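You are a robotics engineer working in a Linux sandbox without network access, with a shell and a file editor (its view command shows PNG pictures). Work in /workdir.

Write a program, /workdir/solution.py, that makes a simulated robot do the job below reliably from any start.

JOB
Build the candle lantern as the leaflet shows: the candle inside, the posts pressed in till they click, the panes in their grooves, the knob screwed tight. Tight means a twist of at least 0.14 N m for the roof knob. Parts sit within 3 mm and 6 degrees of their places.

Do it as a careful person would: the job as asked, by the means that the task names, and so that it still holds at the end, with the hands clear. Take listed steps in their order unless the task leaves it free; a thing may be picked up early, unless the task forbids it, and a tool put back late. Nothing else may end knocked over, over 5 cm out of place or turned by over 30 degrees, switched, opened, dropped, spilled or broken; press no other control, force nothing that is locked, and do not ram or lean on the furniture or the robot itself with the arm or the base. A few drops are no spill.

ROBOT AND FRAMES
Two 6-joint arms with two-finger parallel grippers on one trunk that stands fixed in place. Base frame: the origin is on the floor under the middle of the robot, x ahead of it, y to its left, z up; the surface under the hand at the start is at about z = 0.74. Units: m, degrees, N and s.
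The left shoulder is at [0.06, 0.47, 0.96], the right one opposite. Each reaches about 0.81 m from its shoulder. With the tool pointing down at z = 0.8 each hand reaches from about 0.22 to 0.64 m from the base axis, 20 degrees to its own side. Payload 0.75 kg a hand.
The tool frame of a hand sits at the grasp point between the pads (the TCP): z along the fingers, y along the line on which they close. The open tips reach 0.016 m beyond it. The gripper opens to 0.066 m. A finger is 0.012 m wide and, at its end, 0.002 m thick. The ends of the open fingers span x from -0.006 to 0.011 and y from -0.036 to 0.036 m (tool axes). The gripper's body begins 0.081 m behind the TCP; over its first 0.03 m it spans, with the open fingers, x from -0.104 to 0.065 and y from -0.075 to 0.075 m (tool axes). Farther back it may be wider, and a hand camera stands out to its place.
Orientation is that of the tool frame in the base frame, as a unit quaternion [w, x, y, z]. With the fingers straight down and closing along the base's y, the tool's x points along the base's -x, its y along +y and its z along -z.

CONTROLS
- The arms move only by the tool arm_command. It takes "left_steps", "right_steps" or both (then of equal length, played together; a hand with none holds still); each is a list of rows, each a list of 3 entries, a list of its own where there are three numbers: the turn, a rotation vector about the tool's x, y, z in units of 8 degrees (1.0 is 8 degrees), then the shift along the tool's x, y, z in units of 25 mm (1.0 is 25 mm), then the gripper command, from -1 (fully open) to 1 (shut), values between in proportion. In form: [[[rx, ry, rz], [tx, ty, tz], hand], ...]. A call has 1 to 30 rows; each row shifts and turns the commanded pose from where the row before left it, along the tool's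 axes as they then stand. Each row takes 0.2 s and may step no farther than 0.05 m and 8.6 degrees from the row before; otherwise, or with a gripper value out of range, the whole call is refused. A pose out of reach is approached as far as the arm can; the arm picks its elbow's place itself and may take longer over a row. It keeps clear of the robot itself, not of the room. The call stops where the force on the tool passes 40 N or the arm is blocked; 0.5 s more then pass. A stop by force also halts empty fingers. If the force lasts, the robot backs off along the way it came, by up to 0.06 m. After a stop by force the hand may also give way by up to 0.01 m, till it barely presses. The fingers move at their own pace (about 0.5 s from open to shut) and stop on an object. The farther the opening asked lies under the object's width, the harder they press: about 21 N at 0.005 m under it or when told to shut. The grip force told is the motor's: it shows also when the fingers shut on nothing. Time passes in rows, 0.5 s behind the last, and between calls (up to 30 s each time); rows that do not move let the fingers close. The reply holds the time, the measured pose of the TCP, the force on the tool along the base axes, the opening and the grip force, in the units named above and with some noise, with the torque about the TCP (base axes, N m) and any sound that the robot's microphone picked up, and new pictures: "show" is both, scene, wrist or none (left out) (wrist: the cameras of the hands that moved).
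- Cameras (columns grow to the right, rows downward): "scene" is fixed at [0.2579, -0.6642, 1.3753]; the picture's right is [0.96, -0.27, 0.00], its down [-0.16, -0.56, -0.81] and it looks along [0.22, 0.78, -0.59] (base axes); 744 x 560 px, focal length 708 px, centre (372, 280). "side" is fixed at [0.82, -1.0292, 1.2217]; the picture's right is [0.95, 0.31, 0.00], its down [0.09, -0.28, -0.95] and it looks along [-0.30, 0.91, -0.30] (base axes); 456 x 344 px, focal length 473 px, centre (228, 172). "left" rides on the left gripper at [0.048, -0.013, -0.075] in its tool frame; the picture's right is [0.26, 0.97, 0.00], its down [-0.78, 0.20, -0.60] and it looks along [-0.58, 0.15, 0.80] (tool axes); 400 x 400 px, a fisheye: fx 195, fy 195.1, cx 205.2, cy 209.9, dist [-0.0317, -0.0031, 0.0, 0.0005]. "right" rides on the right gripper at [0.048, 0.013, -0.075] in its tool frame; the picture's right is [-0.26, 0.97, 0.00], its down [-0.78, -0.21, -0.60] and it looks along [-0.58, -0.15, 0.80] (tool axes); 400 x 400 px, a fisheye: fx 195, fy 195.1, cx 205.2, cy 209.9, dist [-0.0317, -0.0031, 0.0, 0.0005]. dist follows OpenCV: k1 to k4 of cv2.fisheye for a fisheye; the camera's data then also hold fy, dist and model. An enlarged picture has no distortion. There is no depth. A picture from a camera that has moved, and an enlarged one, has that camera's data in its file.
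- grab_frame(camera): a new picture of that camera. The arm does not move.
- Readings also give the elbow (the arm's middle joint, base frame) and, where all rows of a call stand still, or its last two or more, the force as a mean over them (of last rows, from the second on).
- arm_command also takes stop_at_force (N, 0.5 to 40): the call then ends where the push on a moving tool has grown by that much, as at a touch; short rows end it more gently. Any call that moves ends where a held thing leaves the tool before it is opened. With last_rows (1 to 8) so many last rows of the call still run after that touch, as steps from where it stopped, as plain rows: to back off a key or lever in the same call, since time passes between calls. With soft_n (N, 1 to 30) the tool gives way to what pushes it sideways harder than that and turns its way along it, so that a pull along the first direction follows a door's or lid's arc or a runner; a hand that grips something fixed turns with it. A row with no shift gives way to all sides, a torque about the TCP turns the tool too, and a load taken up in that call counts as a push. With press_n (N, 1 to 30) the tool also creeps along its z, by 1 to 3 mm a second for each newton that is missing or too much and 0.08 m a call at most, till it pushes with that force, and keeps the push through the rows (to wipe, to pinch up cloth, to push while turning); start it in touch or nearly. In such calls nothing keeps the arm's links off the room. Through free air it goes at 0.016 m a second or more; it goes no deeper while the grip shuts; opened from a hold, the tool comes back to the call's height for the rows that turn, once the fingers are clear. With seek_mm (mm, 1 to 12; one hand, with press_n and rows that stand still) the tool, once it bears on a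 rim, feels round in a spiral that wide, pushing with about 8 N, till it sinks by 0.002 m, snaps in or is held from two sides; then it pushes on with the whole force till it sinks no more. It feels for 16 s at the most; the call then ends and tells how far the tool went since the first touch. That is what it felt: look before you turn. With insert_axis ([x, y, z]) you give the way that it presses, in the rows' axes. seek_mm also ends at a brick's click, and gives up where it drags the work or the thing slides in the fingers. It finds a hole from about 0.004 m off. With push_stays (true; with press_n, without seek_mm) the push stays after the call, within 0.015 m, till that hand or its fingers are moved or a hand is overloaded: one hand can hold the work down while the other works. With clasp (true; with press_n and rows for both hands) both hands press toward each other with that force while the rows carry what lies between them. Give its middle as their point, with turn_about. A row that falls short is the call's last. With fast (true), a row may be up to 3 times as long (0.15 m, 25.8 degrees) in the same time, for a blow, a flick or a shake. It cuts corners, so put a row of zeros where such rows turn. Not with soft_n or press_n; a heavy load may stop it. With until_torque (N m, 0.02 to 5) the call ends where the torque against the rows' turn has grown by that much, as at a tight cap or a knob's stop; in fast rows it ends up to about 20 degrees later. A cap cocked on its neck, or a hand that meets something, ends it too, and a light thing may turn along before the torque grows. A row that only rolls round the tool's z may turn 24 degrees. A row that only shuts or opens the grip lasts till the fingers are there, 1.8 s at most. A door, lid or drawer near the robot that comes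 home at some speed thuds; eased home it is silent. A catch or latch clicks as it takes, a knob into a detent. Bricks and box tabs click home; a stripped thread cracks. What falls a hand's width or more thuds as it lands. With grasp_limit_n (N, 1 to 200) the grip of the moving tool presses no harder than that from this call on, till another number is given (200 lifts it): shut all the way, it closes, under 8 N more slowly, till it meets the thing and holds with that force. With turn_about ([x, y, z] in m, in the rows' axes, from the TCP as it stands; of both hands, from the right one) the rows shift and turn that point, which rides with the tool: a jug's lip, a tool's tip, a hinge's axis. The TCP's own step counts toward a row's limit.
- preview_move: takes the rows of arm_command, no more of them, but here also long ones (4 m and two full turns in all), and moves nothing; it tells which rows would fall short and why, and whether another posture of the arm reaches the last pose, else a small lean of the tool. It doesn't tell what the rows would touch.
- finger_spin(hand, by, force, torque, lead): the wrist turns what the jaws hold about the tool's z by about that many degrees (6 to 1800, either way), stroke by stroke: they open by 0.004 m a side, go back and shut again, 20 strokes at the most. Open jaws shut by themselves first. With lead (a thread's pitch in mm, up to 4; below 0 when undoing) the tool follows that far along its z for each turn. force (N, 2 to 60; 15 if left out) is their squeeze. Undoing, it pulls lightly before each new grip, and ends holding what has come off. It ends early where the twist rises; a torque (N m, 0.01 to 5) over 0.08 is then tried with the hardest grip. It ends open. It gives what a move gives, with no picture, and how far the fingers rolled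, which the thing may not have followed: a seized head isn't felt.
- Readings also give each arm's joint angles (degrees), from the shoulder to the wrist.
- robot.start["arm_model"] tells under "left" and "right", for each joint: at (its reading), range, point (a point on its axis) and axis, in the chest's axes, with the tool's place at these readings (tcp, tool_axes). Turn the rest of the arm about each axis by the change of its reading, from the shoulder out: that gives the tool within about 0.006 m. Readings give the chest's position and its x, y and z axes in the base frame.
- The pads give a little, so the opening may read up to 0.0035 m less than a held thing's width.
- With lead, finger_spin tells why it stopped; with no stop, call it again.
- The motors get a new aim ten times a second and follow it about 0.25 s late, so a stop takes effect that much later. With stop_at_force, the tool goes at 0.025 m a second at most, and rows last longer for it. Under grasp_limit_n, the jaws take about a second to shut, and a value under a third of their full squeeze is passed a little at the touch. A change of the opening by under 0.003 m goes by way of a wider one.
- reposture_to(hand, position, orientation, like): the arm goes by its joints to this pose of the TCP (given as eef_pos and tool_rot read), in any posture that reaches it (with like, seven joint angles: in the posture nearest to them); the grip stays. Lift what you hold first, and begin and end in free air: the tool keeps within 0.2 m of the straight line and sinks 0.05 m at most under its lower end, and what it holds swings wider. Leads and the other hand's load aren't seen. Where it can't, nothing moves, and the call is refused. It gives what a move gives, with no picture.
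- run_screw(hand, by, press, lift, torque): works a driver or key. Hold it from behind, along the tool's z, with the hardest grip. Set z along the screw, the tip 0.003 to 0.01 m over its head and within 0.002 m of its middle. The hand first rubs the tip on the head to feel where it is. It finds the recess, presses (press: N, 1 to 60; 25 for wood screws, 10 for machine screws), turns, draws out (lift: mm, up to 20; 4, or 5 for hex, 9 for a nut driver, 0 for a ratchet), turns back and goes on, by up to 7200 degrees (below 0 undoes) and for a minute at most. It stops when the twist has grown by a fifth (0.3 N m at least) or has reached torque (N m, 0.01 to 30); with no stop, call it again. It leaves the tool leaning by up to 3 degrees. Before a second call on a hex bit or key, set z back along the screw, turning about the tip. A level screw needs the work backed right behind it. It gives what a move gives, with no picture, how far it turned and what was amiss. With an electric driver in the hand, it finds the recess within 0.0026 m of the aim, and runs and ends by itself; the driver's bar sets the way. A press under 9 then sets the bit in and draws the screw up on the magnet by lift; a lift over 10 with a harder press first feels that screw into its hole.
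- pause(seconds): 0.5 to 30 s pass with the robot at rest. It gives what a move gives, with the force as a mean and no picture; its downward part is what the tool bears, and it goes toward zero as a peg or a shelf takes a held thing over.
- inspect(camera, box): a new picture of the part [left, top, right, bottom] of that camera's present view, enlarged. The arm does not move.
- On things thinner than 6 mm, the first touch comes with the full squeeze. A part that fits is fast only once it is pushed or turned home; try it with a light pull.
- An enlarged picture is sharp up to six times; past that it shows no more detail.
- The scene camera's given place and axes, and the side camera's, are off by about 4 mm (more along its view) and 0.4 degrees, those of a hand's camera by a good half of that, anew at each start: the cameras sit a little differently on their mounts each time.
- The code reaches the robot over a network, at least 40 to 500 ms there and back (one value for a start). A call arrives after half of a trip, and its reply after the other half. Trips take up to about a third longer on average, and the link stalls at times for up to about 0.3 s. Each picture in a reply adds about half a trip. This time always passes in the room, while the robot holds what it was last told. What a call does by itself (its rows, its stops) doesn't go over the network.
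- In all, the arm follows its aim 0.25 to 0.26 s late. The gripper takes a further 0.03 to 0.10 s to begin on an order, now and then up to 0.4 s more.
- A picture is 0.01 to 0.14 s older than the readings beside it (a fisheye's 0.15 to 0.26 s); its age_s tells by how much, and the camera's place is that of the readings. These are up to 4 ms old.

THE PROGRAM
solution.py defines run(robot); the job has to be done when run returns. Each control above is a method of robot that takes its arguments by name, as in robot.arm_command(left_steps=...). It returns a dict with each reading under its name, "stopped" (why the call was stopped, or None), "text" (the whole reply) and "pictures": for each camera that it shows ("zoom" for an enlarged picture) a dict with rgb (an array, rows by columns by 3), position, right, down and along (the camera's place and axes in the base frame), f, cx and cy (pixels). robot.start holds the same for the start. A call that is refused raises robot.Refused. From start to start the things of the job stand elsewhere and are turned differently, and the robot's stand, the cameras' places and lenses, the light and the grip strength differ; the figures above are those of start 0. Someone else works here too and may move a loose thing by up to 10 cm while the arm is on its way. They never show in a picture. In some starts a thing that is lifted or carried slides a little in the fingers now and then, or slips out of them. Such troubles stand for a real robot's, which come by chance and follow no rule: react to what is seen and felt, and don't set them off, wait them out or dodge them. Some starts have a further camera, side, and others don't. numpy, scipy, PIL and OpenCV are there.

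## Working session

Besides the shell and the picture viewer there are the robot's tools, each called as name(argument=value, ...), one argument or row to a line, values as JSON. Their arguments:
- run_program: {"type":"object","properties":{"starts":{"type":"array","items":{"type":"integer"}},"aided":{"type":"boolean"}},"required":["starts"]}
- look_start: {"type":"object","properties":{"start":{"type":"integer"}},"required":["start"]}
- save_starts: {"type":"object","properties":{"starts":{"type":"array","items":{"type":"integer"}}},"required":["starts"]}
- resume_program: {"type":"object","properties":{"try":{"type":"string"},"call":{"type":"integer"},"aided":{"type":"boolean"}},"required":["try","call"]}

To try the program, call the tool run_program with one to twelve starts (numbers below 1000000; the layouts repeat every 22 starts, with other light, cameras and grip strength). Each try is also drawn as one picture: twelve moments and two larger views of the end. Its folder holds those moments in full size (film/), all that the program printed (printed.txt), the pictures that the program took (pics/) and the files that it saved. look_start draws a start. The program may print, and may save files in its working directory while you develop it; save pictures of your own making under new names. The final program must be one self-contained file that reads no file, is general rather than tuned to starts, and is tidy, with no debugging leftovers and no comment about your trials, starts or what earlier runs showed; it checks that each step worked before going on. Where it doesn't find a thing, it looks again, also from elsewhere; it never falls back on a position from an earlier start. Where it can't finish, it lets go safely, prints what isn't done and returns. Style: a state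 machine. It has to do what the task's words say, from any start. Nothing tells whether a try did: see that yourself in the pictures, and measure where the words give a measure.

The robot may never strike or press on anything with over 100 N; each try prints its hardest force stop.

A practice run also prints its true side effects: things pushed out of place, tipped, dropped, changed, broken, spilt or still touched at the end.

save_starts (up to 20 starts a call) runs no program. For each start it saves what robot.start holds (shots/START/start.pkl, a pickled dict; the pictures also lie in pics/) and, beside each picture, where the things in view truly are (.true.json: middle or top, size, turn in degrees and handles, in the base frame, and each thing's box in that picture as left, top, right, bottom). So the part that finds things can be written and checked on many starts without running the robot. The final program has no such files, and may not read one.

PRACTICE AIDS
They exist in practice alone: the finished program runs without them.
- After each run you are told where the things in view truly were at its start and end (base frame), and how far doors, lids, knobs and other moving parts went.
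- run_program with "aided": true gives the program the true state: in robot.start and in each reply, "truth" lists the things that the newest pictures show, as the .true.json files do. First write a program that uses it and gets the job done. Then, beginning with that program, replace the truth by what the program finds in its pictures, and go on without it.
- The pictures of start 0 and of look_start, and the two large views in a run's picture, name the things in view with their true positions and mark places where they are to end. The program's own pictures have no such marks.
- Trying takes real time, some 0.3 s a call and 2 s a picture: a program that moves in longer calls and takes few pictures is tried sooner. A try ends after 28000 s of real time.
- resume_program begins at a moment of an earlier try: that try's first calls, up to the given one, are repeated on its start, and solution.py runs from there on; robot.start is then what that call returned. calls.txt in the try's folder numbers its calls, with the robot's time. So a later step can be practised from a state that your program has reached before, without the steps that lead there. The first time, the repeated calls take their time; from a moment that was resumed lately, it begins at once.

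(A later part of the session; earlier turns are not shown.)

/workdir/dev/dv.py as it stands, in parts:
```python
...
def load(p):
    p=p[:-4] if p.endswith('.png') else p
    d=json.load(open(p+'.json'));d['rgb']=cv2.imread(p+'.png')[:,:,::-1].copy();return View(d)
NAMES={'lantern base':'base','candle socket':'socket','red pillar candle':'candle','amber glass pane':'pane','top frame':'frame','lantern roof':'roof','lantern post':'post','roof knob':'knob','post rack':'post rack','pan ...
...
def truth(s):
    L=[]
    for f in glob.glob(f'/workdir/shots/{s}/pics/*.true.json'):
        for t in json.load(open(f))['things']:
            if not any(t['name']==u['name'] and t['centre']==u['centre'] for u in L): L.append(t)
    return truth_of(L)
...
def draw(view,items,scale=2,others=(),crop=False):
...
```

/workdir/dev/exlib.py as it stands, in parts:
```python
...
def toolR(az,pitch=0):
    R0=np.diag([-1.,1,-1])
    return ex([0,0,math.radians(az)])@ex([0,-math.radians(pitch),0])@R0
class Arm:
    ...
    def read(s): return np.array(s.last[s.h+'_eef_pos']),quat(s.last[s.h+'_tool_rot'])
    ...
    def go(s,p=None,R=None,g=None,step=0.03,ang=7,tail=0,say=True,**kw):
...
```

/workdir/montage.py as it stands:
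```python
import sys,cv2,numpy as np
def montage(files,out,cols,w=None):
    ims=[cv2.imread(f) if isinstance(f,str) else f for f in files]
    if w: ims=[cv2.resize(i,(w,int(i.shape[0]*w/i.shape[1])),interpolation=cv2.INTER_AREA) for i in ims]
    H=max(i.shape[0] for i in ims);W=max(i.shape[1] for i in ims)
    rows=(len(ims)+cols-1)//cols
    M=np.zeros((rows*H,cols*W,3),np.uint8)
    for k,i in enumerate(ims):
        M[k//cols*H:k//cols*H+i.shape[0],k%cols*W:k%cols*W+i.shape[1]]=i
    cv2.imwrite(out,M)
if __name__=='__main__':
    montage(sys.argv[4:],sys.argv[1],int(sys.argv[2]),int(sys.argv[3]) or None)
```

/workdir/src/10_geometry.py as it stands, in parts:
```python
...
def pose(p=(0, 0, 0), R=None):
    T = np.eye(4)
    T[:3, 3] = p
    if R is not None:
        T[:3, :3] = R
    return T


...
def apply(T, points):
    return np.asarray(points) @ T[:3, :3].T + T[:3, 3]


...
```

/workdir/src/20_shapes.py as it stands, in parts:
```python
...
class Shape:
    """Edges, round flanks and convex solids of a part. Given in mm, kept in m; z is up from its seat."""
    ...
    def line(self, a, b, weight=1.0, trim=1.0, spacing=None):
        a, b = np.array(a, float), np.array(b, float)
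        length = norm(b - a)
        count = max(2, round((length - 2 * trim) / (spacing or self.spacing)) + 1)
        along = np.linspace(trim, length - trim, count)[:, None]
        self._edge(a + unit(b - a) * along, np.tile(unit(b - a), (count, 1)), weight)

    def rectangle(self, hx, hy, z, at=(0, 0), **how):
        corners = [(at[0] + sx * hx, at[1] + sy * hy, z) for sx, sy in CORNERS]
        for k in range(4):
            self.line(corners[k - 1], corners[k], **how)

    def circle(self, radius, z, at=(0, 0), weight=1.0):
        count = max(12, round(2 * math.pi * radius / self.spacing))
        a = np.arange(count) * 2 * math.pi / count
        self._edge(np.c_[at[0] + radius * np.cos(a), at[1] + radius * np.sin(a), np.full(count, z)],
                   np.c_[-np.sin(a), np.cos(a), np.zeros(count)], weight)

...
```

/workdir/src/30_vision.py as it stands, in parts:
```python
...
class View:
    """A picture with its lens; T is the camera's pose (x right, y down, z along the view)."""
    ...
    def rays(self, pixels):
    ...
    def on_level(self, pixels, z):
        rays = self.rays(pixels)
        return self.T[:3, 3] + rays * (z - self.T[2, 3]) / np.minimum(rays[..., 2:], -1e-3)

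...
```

View /workdir/tmp/a.png

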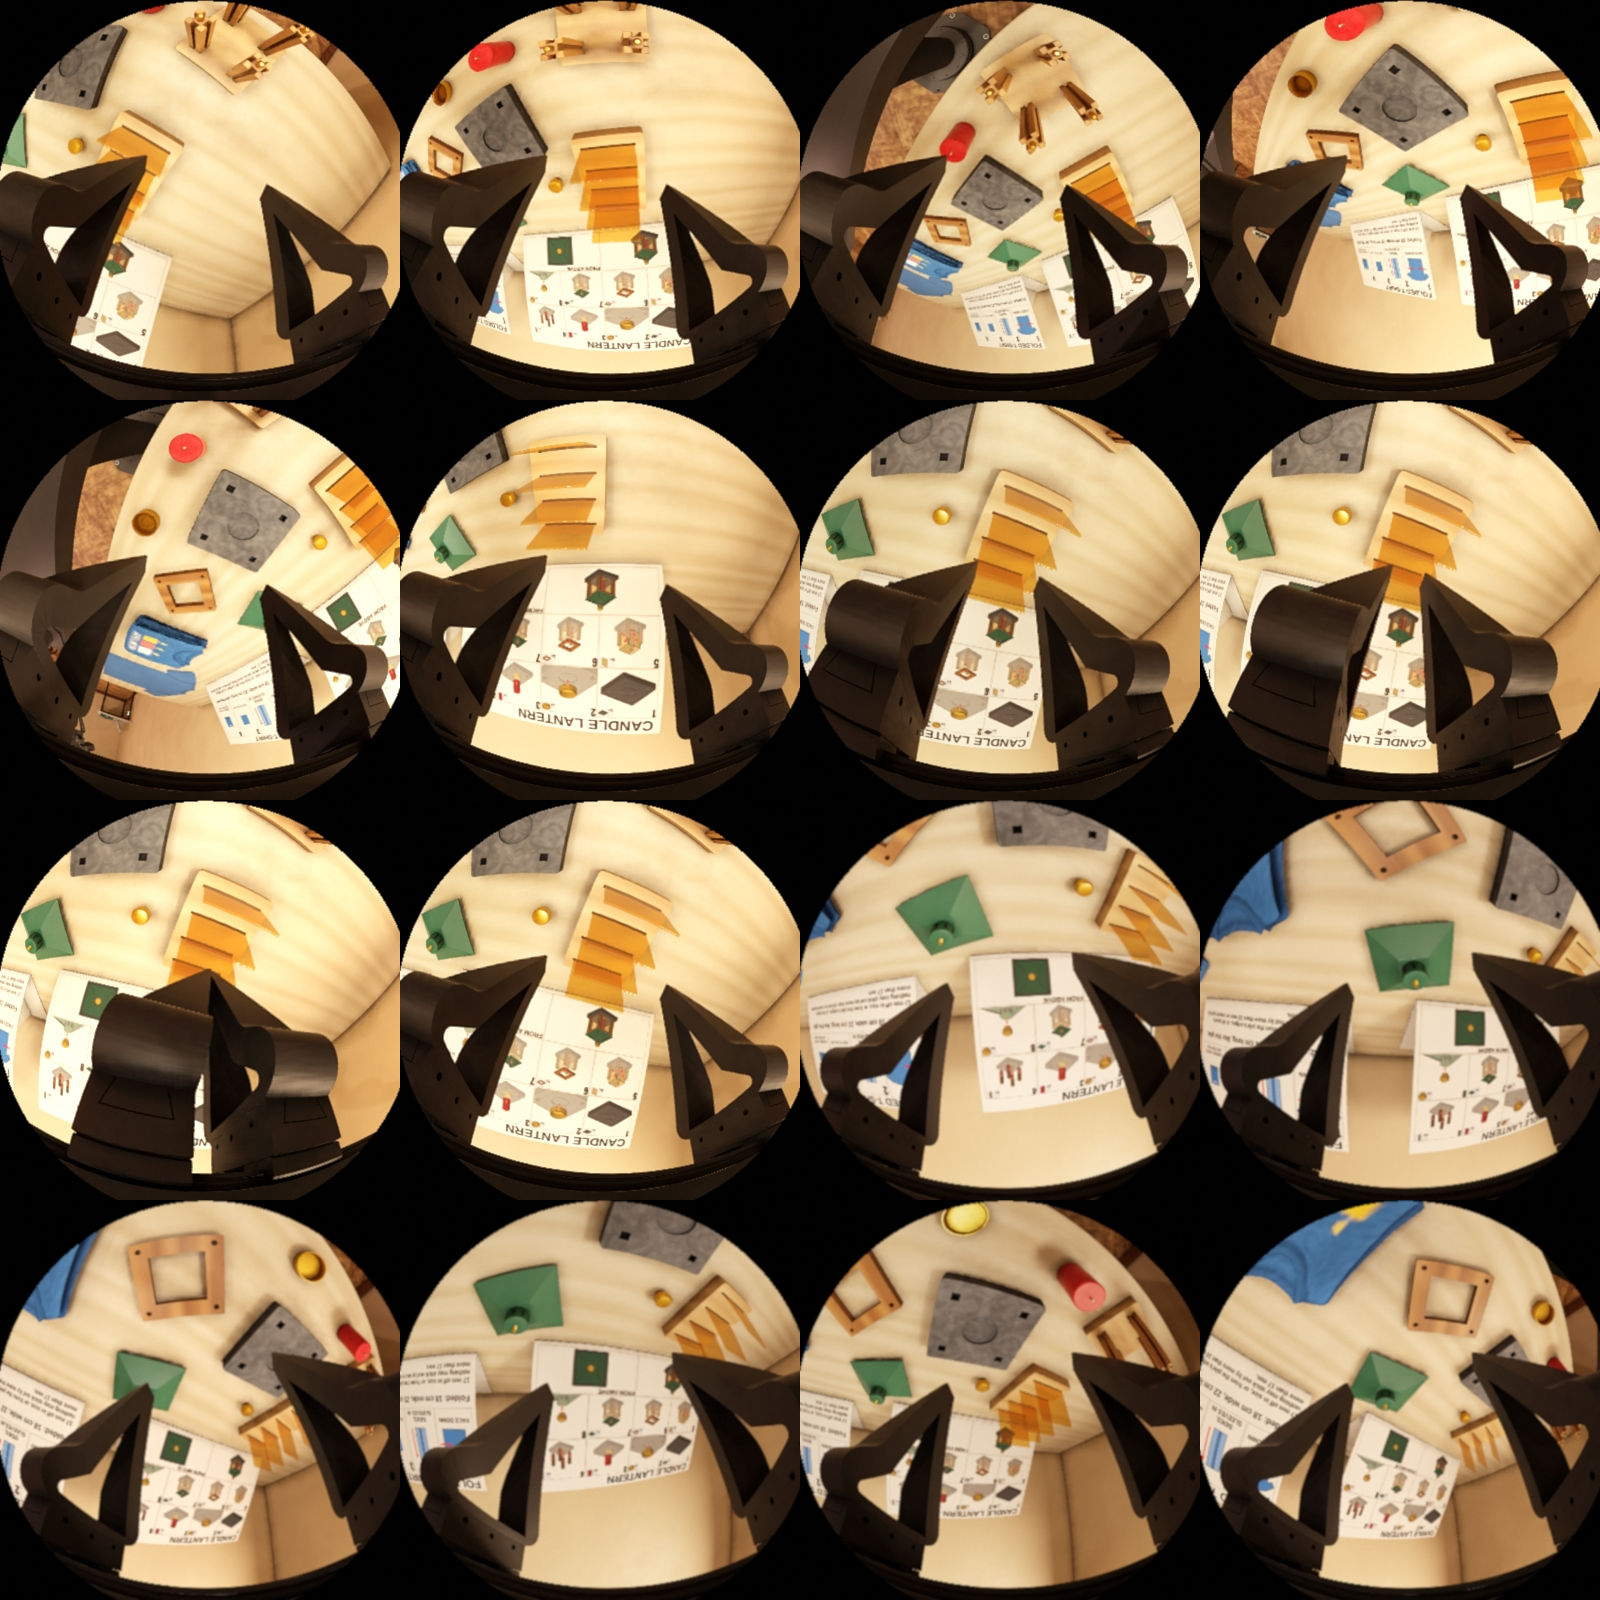

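View /workdir/tmp/b.png

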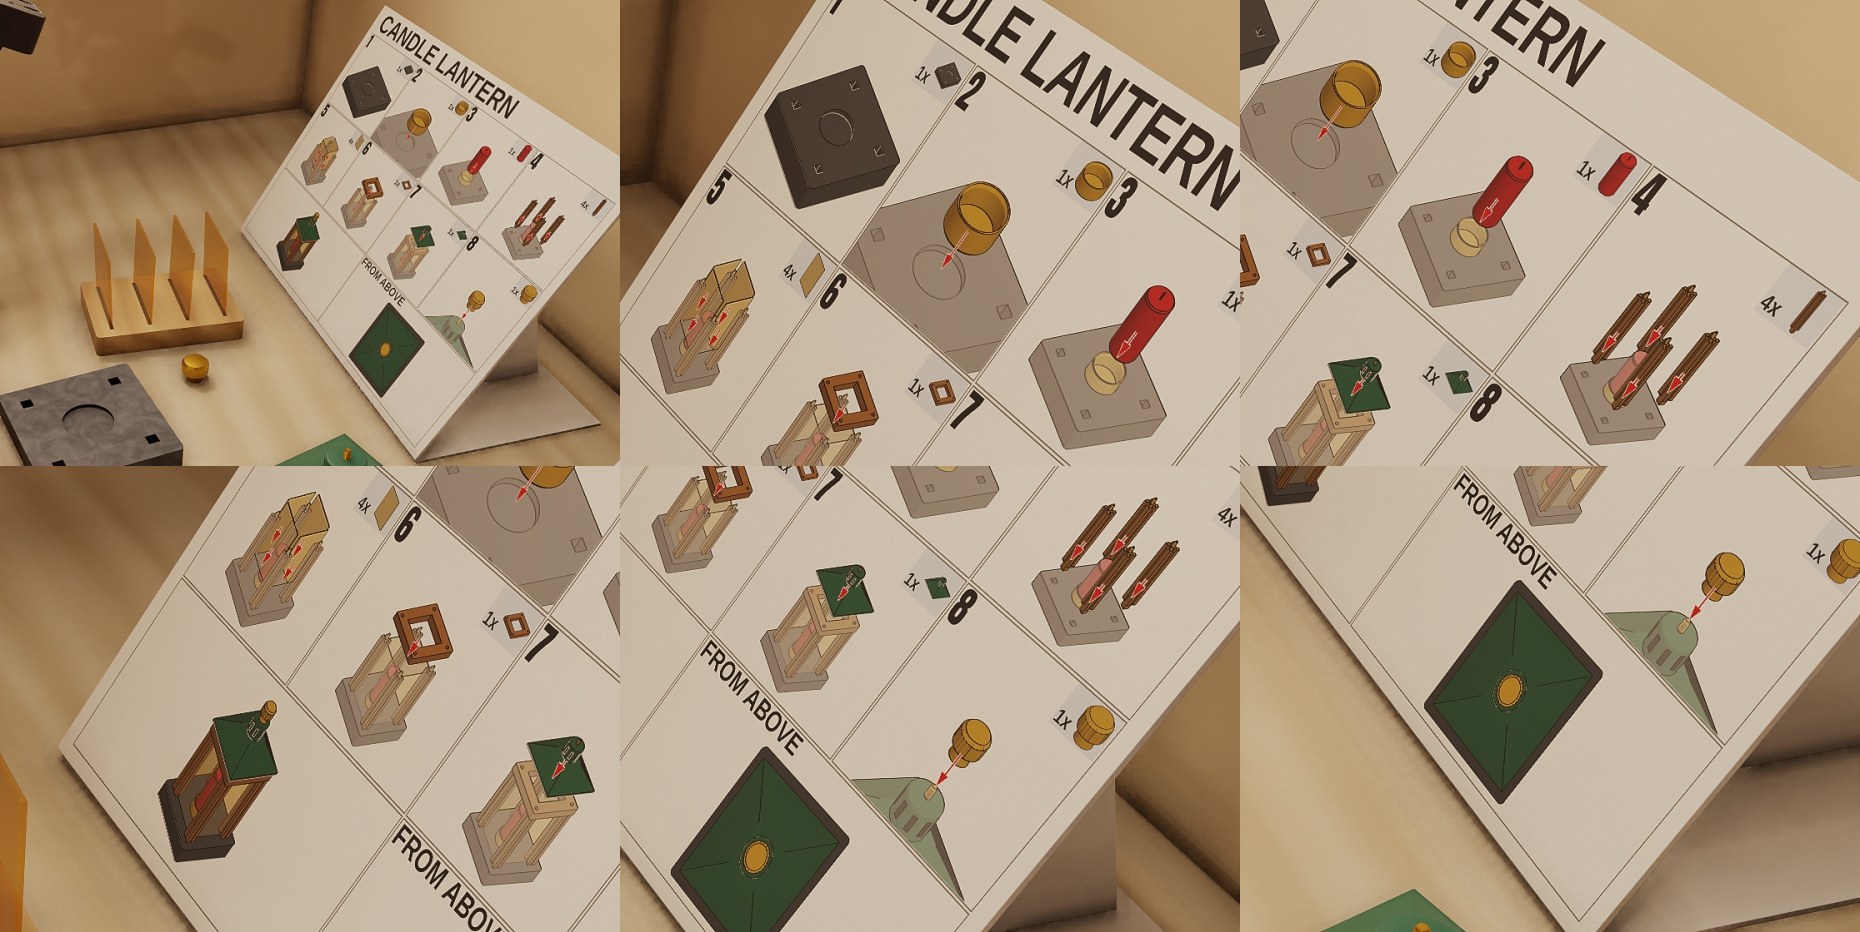

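```bash
cd /workdir && cat > dev/h1.py <<'EOF'
exec(open('/workdir/dev/dv.py').read())
def quat(q): return Rotation.from_quat([q[1],q[2],q[3],q[0]]).as_matrix()
for s in (0,3,10,14):
    r=pickle.load(open(f'shots/{s}/start.pkl','rb'))
    print(s,{k:v for k,v in r.items() if k.startswith(('chest','left_eef','left_tool','right_eef'))})
print(list(r.keys()));print({k:v for k,v in r['pictures']['left'].items() if k!='rgb'})
P=[]
for s in range(20):
    r=pickle.load(open(f'shots/{s}/start.pkl','rb'))
    print(s,r['left_eef_pos'],r['right_eef_pos'],np.round(r['pictures']['scene']['position'],2),np.round(r['pictures']['side']['position'],2) if 'side' in r['pictures'] else None, round(r['pictures']['scene']['f']))
EOF
python3 dev/h1.py
cat > dev/e6.py <<'EOF'
def run(robot):
    L=Arm(robot,'left');Rr=Arm(robot,'right');log=[]
    L.go([0.3,0.62,1.03],toolR(30),say=False)
    for az in (0,45,90,135):
        r=Rr.go([0.40,-0.10,0.95],toolR(az-17),say=False,show='both')
        for cam in ('side','scene'):
            d=robot.grab_frame(camera=cam)['pictures'][cam]
            p=np.array([0.40,-0.10,1.02])-d['position'];c=np.array([p@d['right'],p@d['down']])/(p@d['along'])*d['f']+[d['cx'],d['cy']]
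            h=0.15/(p@d['along'])*d['f'];H,W=d['rgb'].shape[:2]
            z=robot.inspect(camera=cam,box=[int(max(0,c[0]-h)),int(max(0,c[1]-h*.8)),int(min(W,c[0]+h)),int(min(H,c[1]+h*.8))])
            log.append({k:v for k,v in z.items() if k!='text'})
    pickle.dump(log,open('log.pkl','wb'))
EOF
cat dev/exlib.py dev/e6.py > solution.py
```

```text
0 {'left_eef_pos': [0.4317, 0.4145, 0.9789], 'left_tool_rot': [-0.007, -0.001, 1.0, 0.0], 'right_eef_pos': [0.2862, -0.0337, 1.039], 'chest position': [0.0, -0.0001, 0.9601], 'chest axes': [[1.0, 0.0004, 0.0], [-0.0004, 1.0, 0.0], [0.0, 0.0, 1.0]]}
3 {'left_eef_pos': [0.3507, 0.3085, 1.0028], 'left_tool_rot': [-0.007, 0.001, 1.0, 0.004], 'right_eef_pos': [0.3515, -0.013, 0.9812], 'chest position': [-0.0001, 0.0001, 0.96], 'chest axes': [[1.0, 0.0, 0.0], [0.0, 1.0, 0.0], [0.0, 0.0, 1.0]]}
10 {'left_eef_pos': [0.4192, 0.3402, 1.0605], 'left_tool_rot': [-0.006, 0.0, 1.0, 0.002], 'right_eef_pos': [0.3489, -0.0457, 0.9558], 'chest position': [0.0001, -0.0, 0.9601], 'chest axes': [[1.0, 0.0004, 0.0], [-0.0004, 1.0, 0.0], [0.0, 0.0, 1.0]]}
14 {'left_eef_pos': [0.4167, 0.4094, 1.0808], 'left_tool_rot': [-0.007, 0.0, 1.0, 0.002], 'right_eef_pos': [0.3485, -0.0469, 0.985], 'chest position': [0.0001, 0.0, 0.9601], 'chest axes': [[1.0, 0.0004, 0.0], [-0.0004, 1.0, 0.0], [0.0, 0.0, 1.0]]}
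['stopped', 'text', 't', 'left_eef_pos', 'left_tool_rot', 'left_contact_force', 'left_torque', 'left_gripper_width', 'left_gripper_force', 'left_joint angles', 'left_elbow', 'right_eef_pos', 'right_tool_rot', 'right_contact_force', 'right_torque', 'right_gripper_width', 'right_gripper_force', 'right_joint angles', 'right_elbow', 'chest position', 'chest axes', 'pictures', 'arm_model']
{'position': array([0.3708, 0.3969, 1.1567]), 'right': array([-0.2557,  0.9668,  0.0075]), 'down': array([0.7851, 0.2031, 0.5851]), 'along': array([ 0.5641,  0.1555, -0.8109]), 'f': 195.0, 'cx': 205.2, 'cy': 209.9, 'fy': 195.1, 'dist': array([-0.0317, -0.0031,  0.    ,  0.0005]), 'model': 'fisheye', 'age_s': 0.213}
0 [0.4317, 0.4145, 0.9789] [0.2862, -0.0337, 1.039] [ 0.26 -0.66  1.38] [ 0.82 -1.03  1.22] 708
1 [0.3687, 0.3305, 1.0112] [0.2862, -0.0353, 1.0359] [ 0.65 -0.5   1.49] [-0.4  -1.25  1.36] 617
2 [0.3485, 0.3676, 1.0517] [0.3524, -0.0014, 0.9554] [ 0.26 -0.65  1.45] [ 0.4  -1.17  1.13] 646
3 [0.3507, 0.3085, 1.0028] [0.3515, -0.013, 0.9812] [0.81 0.39 1.6 ] [-0.17 -0.92  1.37] 606
4 [0.3358, 0.3598, 1.03] [0.3523, 0.0017, 0.9555] [ 0.78 -0.29  1.6 ] [ 0.21 -0.75  1.13] 507
5 [0.3343, 0.2505, 1.0866] [0.3515, -0.0017, 0.9548] [0.81 0.33 1.64] [ 0.14 -0.81  1.21] 606
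6 [0.3559, 0.3168, 1.0629] [0.3484, -0.0548, 1.0276] [ 0.24 -0.61  1.45] [ 0.07 -1.1   1.1 ] 673
7 [0.3571, 0.2168, 0.995] [0.3428, -0.0802, 1.0097] [ 0.61 -0.7   1.4 ] [0.26 0.01 1.79] 681
8 [0.4416, 0.392, 1.0472] [0.3522, -0.0132, 0.956] [ 0.82 -0.43  1.48] [ 0.1  -0.67  1.23] 551
9 [0.3801, 0.3315, 1.0274] [0.3427, -0.078, 1.0253] [ 0.64 -0.43  1.58] [ 0.24 -0.74  1.12] 637
10 [0.4192, 0.3402, 1.0605] [0.3489, -0.0457, 0.9558] [-0.12  0.44  1.46] [ 0.3  -0.75  1.19] 769
11 [0.3636, 0.2965, 0.9798] [0.3522, -0.0151, 0.9961] [ 0.75 -0.83  1.71] [ 0.11 -0.74  1.21] 769
12 [0.3524, 0.3869, 1.0002] [0.3521, -0.0173, 0.9553] [ 0.82 -0.85  1.58] [-0.09 -0.94  1.41] 769
13 [0.3961, 0.4128, 1.0356] [0.3515, 0.0033, 0.9554] [ 0.67 -0.35  1.61] [ 0.06 -0.69  1.11] 543
14 [0.4167, 0.4094, 1.0808] [0.3485, -0.0469, 0.985] [0.76 0.48 1.62] [ 0.17 -0.71  1.21] 709
15 [0.4089, 0.3053, 1.0607] [0.3505, -0.0417, 0.9964] [0.74 0.47 1.61] [ 0.12 -0.72  1.24] 650
16 [0.3356, 0.2493, 1.0737] [0.3476, -0.0555, 1.0094] [0.74 0.42 1.64] [ 0.13 -0.76  1.22] 667
17 [0.3852, 0.2951, 1.0429] [0.3525, 0.0044, 0.9539] [ 0.22 -0.7   1.39] [ 0.68 -1.1   1.33] 686
18 [0.4129, 0.3282, 1.0646] [0.2855, -0.039, 1.0424] [0.05 0.44 1.61] [ 0.19 -0.76  1.09] 609
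19 [0.4384, 0.3301, 1.0334] [0.3519, -0.0124, 0.956] [-0.05  0.45  1.53] [-0.   -1.02  1.33] 769
```

run_program(
  starts=[0],
)

```text
start 0: the program ran to its end; ended at 15 s after 21 calls; force stops 0; side effects: none; picture: runs/009_start0/film.png
truly, at the start (base frame, m): lantern base middle [0.436, 0.013, 0.752], turned -84.0 degrees; candle socket middle [0.302, -0.066, 0.748], turned 42.0 degrees; red pillar candle middle [0.311, 0.079, 0.771], turned 78.0 degrees; amber glass pane middle [0.499, 0.182, 0.796], turned -95.0 degrees; amber glass pane middle [0.542, 0.178, 0.796], turned -95.0 degrees; amber glass pane middle [0.582, 0.175, 0.796], turned -95.0 degrees; amber glass pane middle [0.619, 0.171, 0.796], turned -95.0 degrees; top frame middle [0.432, -0.177, 0.746], turned 41.0 degrees; lantern roof middle [0.618, -0.125, 0.772], turned -75.0 degrees; lantern post middle [0.307, 0.251, 0.809], turned -101.0 degrees; lantern post middle [0.296, 0.192, 0.809], turned -101.0 degrees; lantern post middle [0.366, 0.24, 0.809], turned -101.0 degrees; lantern post middle [0.355, 0.181, 0.809], turned -101.0 degrees; roof knob middle [0.561, 0.072, 0.751], turned -149.0 degrees; post rack middle [0.331, 0.216, 0.75], turned -101.0 degrees; pane rack middle [0.56, 0.177, 0.752], turned -95.0 degrees
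truly, at the end (base frame, m): lantern base middle [0.436, 0.013, 0.752], turned -84.0 degrees; candle socket middle [0.302, -0.066, 0.748], turned 42.0 degrees; red pillar candle middle [0.311, 0.079, 0.771], turned 78.0 degrees; amber glass pane middle [0.499, 0.182, 0.796], turned -95.0 degrees; amber glass pane middle [0.542, 0.178, 0.796], turned -95.0 degrees; amber glass pane middle [0.582, 0.175, 0.796], turned -95.0 degrees; amber glass pane middle [0.619, 0.171, 0.796], turned -95.0 degrees; top frame middle [0.432, -0.177, 0.746], turned 41.0 degrees; lantern roof middle [0.618, -0.125, 0.772], turned -75.0 degrees; lantern post middle [0.307, 0.251, 0.809], turned -101.0 degrees; lantern post middle [0.296, 0.192, 0.809], turned -101.0 degrees; lantern post middle [0.366, 0.24, 0.809], turned -101.0 degrees; lantern post middle [0.355, 0.181, 0.809], turned -101.0 degrees; roof knob middle [0.561, 0.072, 0.751], turned -149.0 degrees; folded blue t-shirt middle [0.462, -0.395, 0.771], turned -89.0 degrees; folded blue t-shirt middle [0.472, -0.39, 0.75], turned -91.0 degrees
```

```bash
cd /workdir && cat > dev/h2.py <<'EOF'
exec(open('/workdir/dev/dv.py').read())
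def quat(q): return Rotation.from_quat([q[1],q[2],q[3],q[0]]).as_matrix()
log=pickle.load(open('runs/009_start0/log.pkl','rb'));ims=[]
s=Shape(3);s.rectangle(84.5,75,-81,(-19.5,0));s.rectangle(84.5,75,-111,(-19.5,0));s.line((0,-33,16),(0,33,16));s.line((0,0,16),(0,0,-200),spacing=10)
for r in log:
    v=View(r['pictures']['zoom']);T=pose(r['right_eef_pos'],quat(r['right_tool_rot']));v.rgb=(255*(v.rgb/255.)**.55).astype(np.uint8)
    ims.append(draw(v,[([(s,np.eye(4))],T)],744/v.width))
montage(ims[::2]+ims[1::2],'tmp/a.png',4,500)
EOF
python3 dev/h2.py
```

```text
Traceback (most recent call last):
  File "/workdir/dev/h2.py", line 6, in <module>
    v=View(r['pictures']['zoom']);T=pose(r['right_eef_pos'],quat(r['right_tool_rot']));v.rgb=(255*(v.rgb/255.)**.55).astype(np.uint8)
                                         ~^^^^^^^^^^^^^^^^^
KeyError: 'right_eef_pos'
```

View /workdir/tmp/a.png

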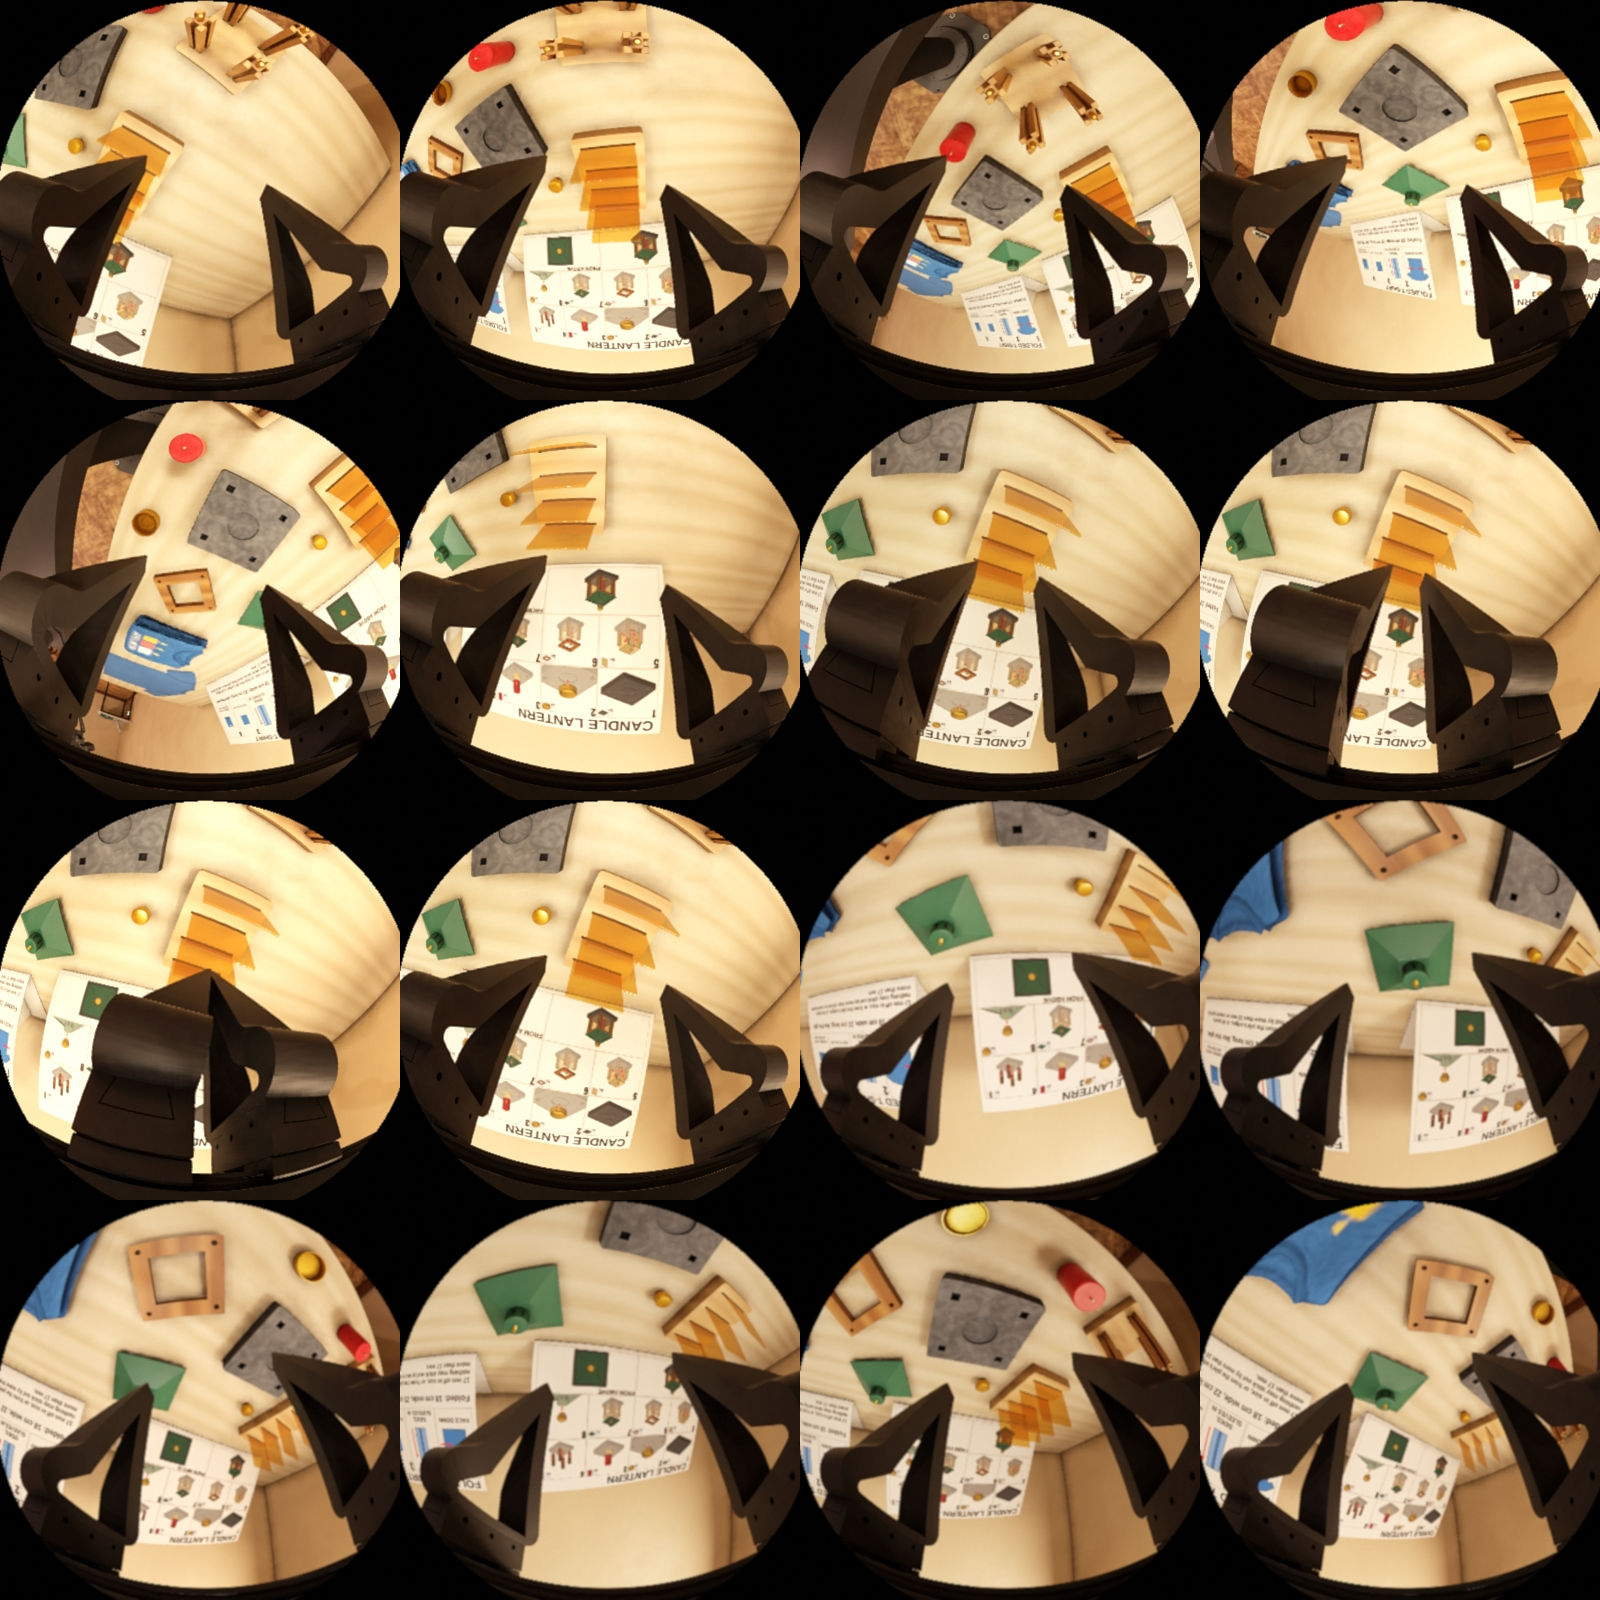

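```bash
cd /workdir && sed -i "s/for r in log:/for k,r in enumerate(log):/; s/T=pose(r\['right_eef_pos'\],quat(r\['right_tool_rot'\]))/T=pose((.40,-.10,.945),rot_z((45*(k\/\/2)-17)*DEG)@np.diag([-1.,1,-1]))/" dev/h2.py && python3 dev/h2.py
```

```text
(no output)
```

View /workdir/tmp/a.png

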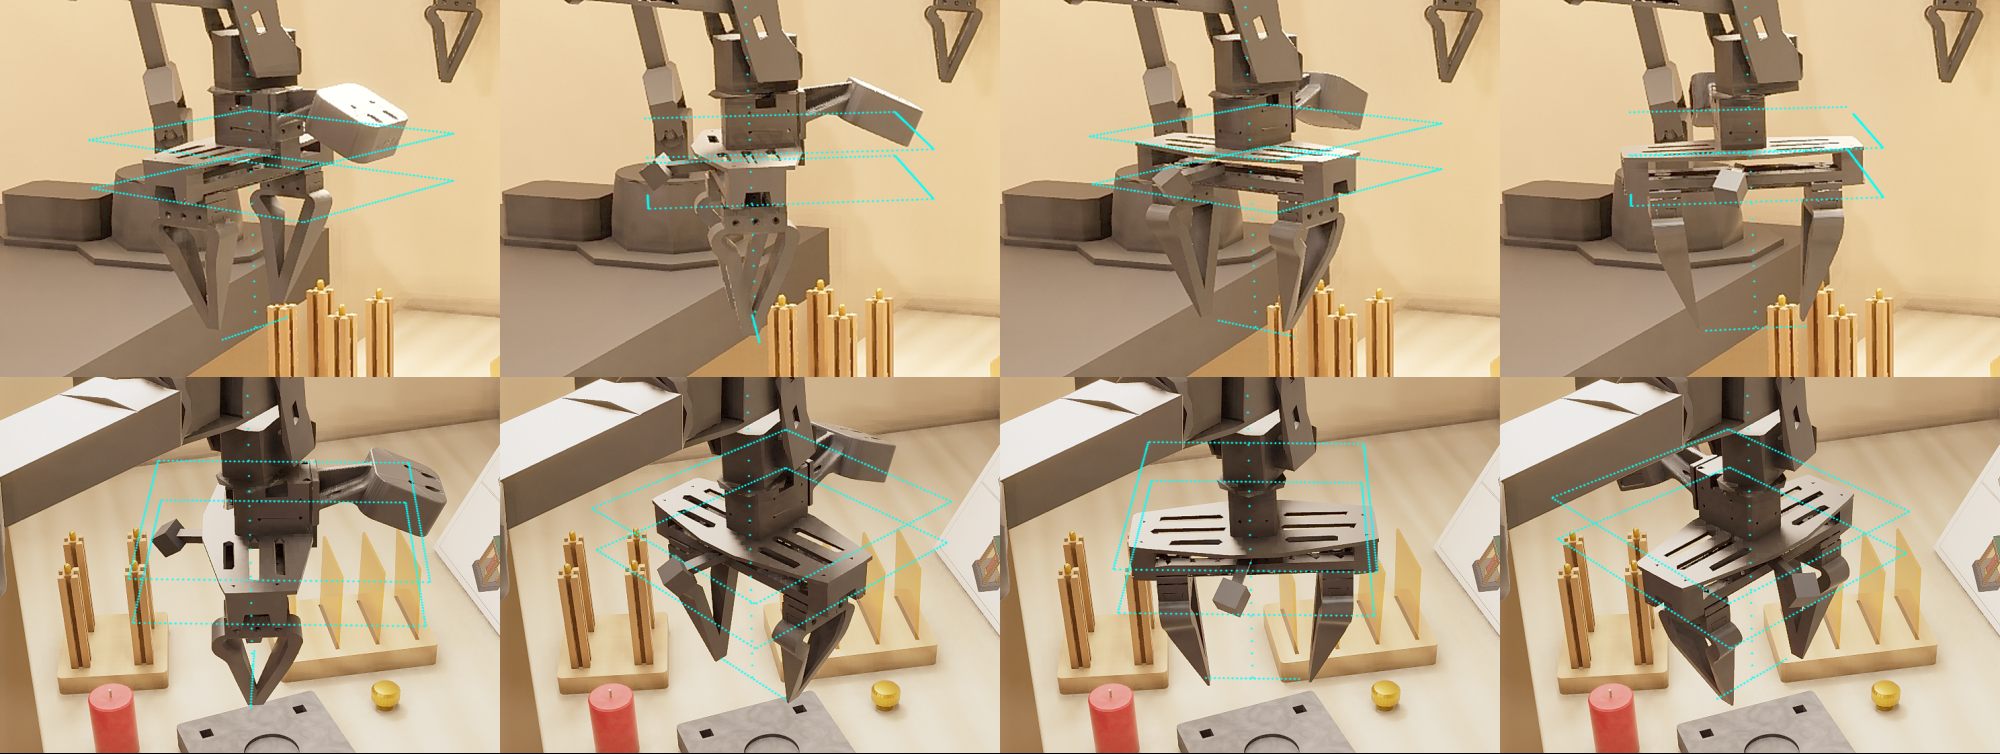

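```bash
cd /workdir && cat > dev/map.py <<'EOF'
exec(open('/workdir/dev/dv.py').read())
HALF={'base':(66,66),'frame':(55,55),'roof':(58,58),'post rack':(52,52),'pane rack':(52,78),'post':(9,9),'pane':(38.5,1.5)}
RAD={'socket':23,'candle':19.5,'knob':13.3}
COL={'base':(60,60,60),'frame':(40,110,200),'roof':(60,140,40),'post rack':(120,170,200),'pane rack':(120,170,200),'post':(20,60,110),'pane':(0,160,255),'socket':(0,190,220),'candle':(0,0,220),'knob':(200,0,200)}
def px(p): return (int(200-p[1]*500),int(290-(p[0]-.2)*500))
def mapim(tr,title=''):
    im=np.full((300,400,3),255,np.uint8)
    for sg in (1,-1):
        for r,c in ((.55,(200,200,255)),(.68,(220,220,220))): cv2.circle(im,px((.06,.47*sg)),int(r*500),c,1)
    cv2.line(im,px((.25,1)),px((.25,-1)),(0,0,0));cv2.line(im,px((.7,1)),px((.7,-1)),(0,0,0))
    for n in ('post rack','pane rack','base','frame','roof','post','pane','socket','candle','knob'):
        for T in tr.get(n,[]):
            if n in RAD: cv2.circle(im,px(T[:2,3]),int(RAD[n]/2),COL[n],-1)
            else: cv2.fillConvexPoly(im,np.array([px(apply(T,np.array([sx*HALF[n][0],sy*HALF[n][1],0])*MM)) for sx,sy in CORNERS]),COL[n])
    cv2.putText(im,title,(5,20),0,.6,(0,0,0));return im
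if __name__=='__main__':
    montage([mapim(truth(s),str(s)) for s in range(20)],'tmp/a.png',5)
    for s in range(20):
        L={t['name']:t for f in glob.glob(f'shots/{s}/pics/*.true.json') for t in json.load(open(f))['things'] if t['name'] not in NAMES}
        if s<3: print(s,[(n,t['centre'],t['size'],t['yaw']) for n,t in L.items()])
    v=load('shots/0/pics/000_scene');print(v.on_level(np.array([[476,211],[605,376],[730,348],[243,500],[196,170]]),.74))
    a=v.on_level(np.array([476.,211]),.74);d=v.rays(np.array([578.,55]));print(v.T[:3,3]+d*(a[1]-v.T[1,3])/d[1])
EOF
python3 dev/map.py
```

```text
0 []
1 []
2 []
[[ 0.7308  0.3269  0.74  ]
 [ 0.7285 -0.1064  0.74  ]
 [ 0.9194 -0.1042  0.74  ]
 [ 0.2554 -0.1698  0.74  ]
 [ 0.2683  0.6211  0.74  ]]
[0.8812 0.3269 1.0027]
```

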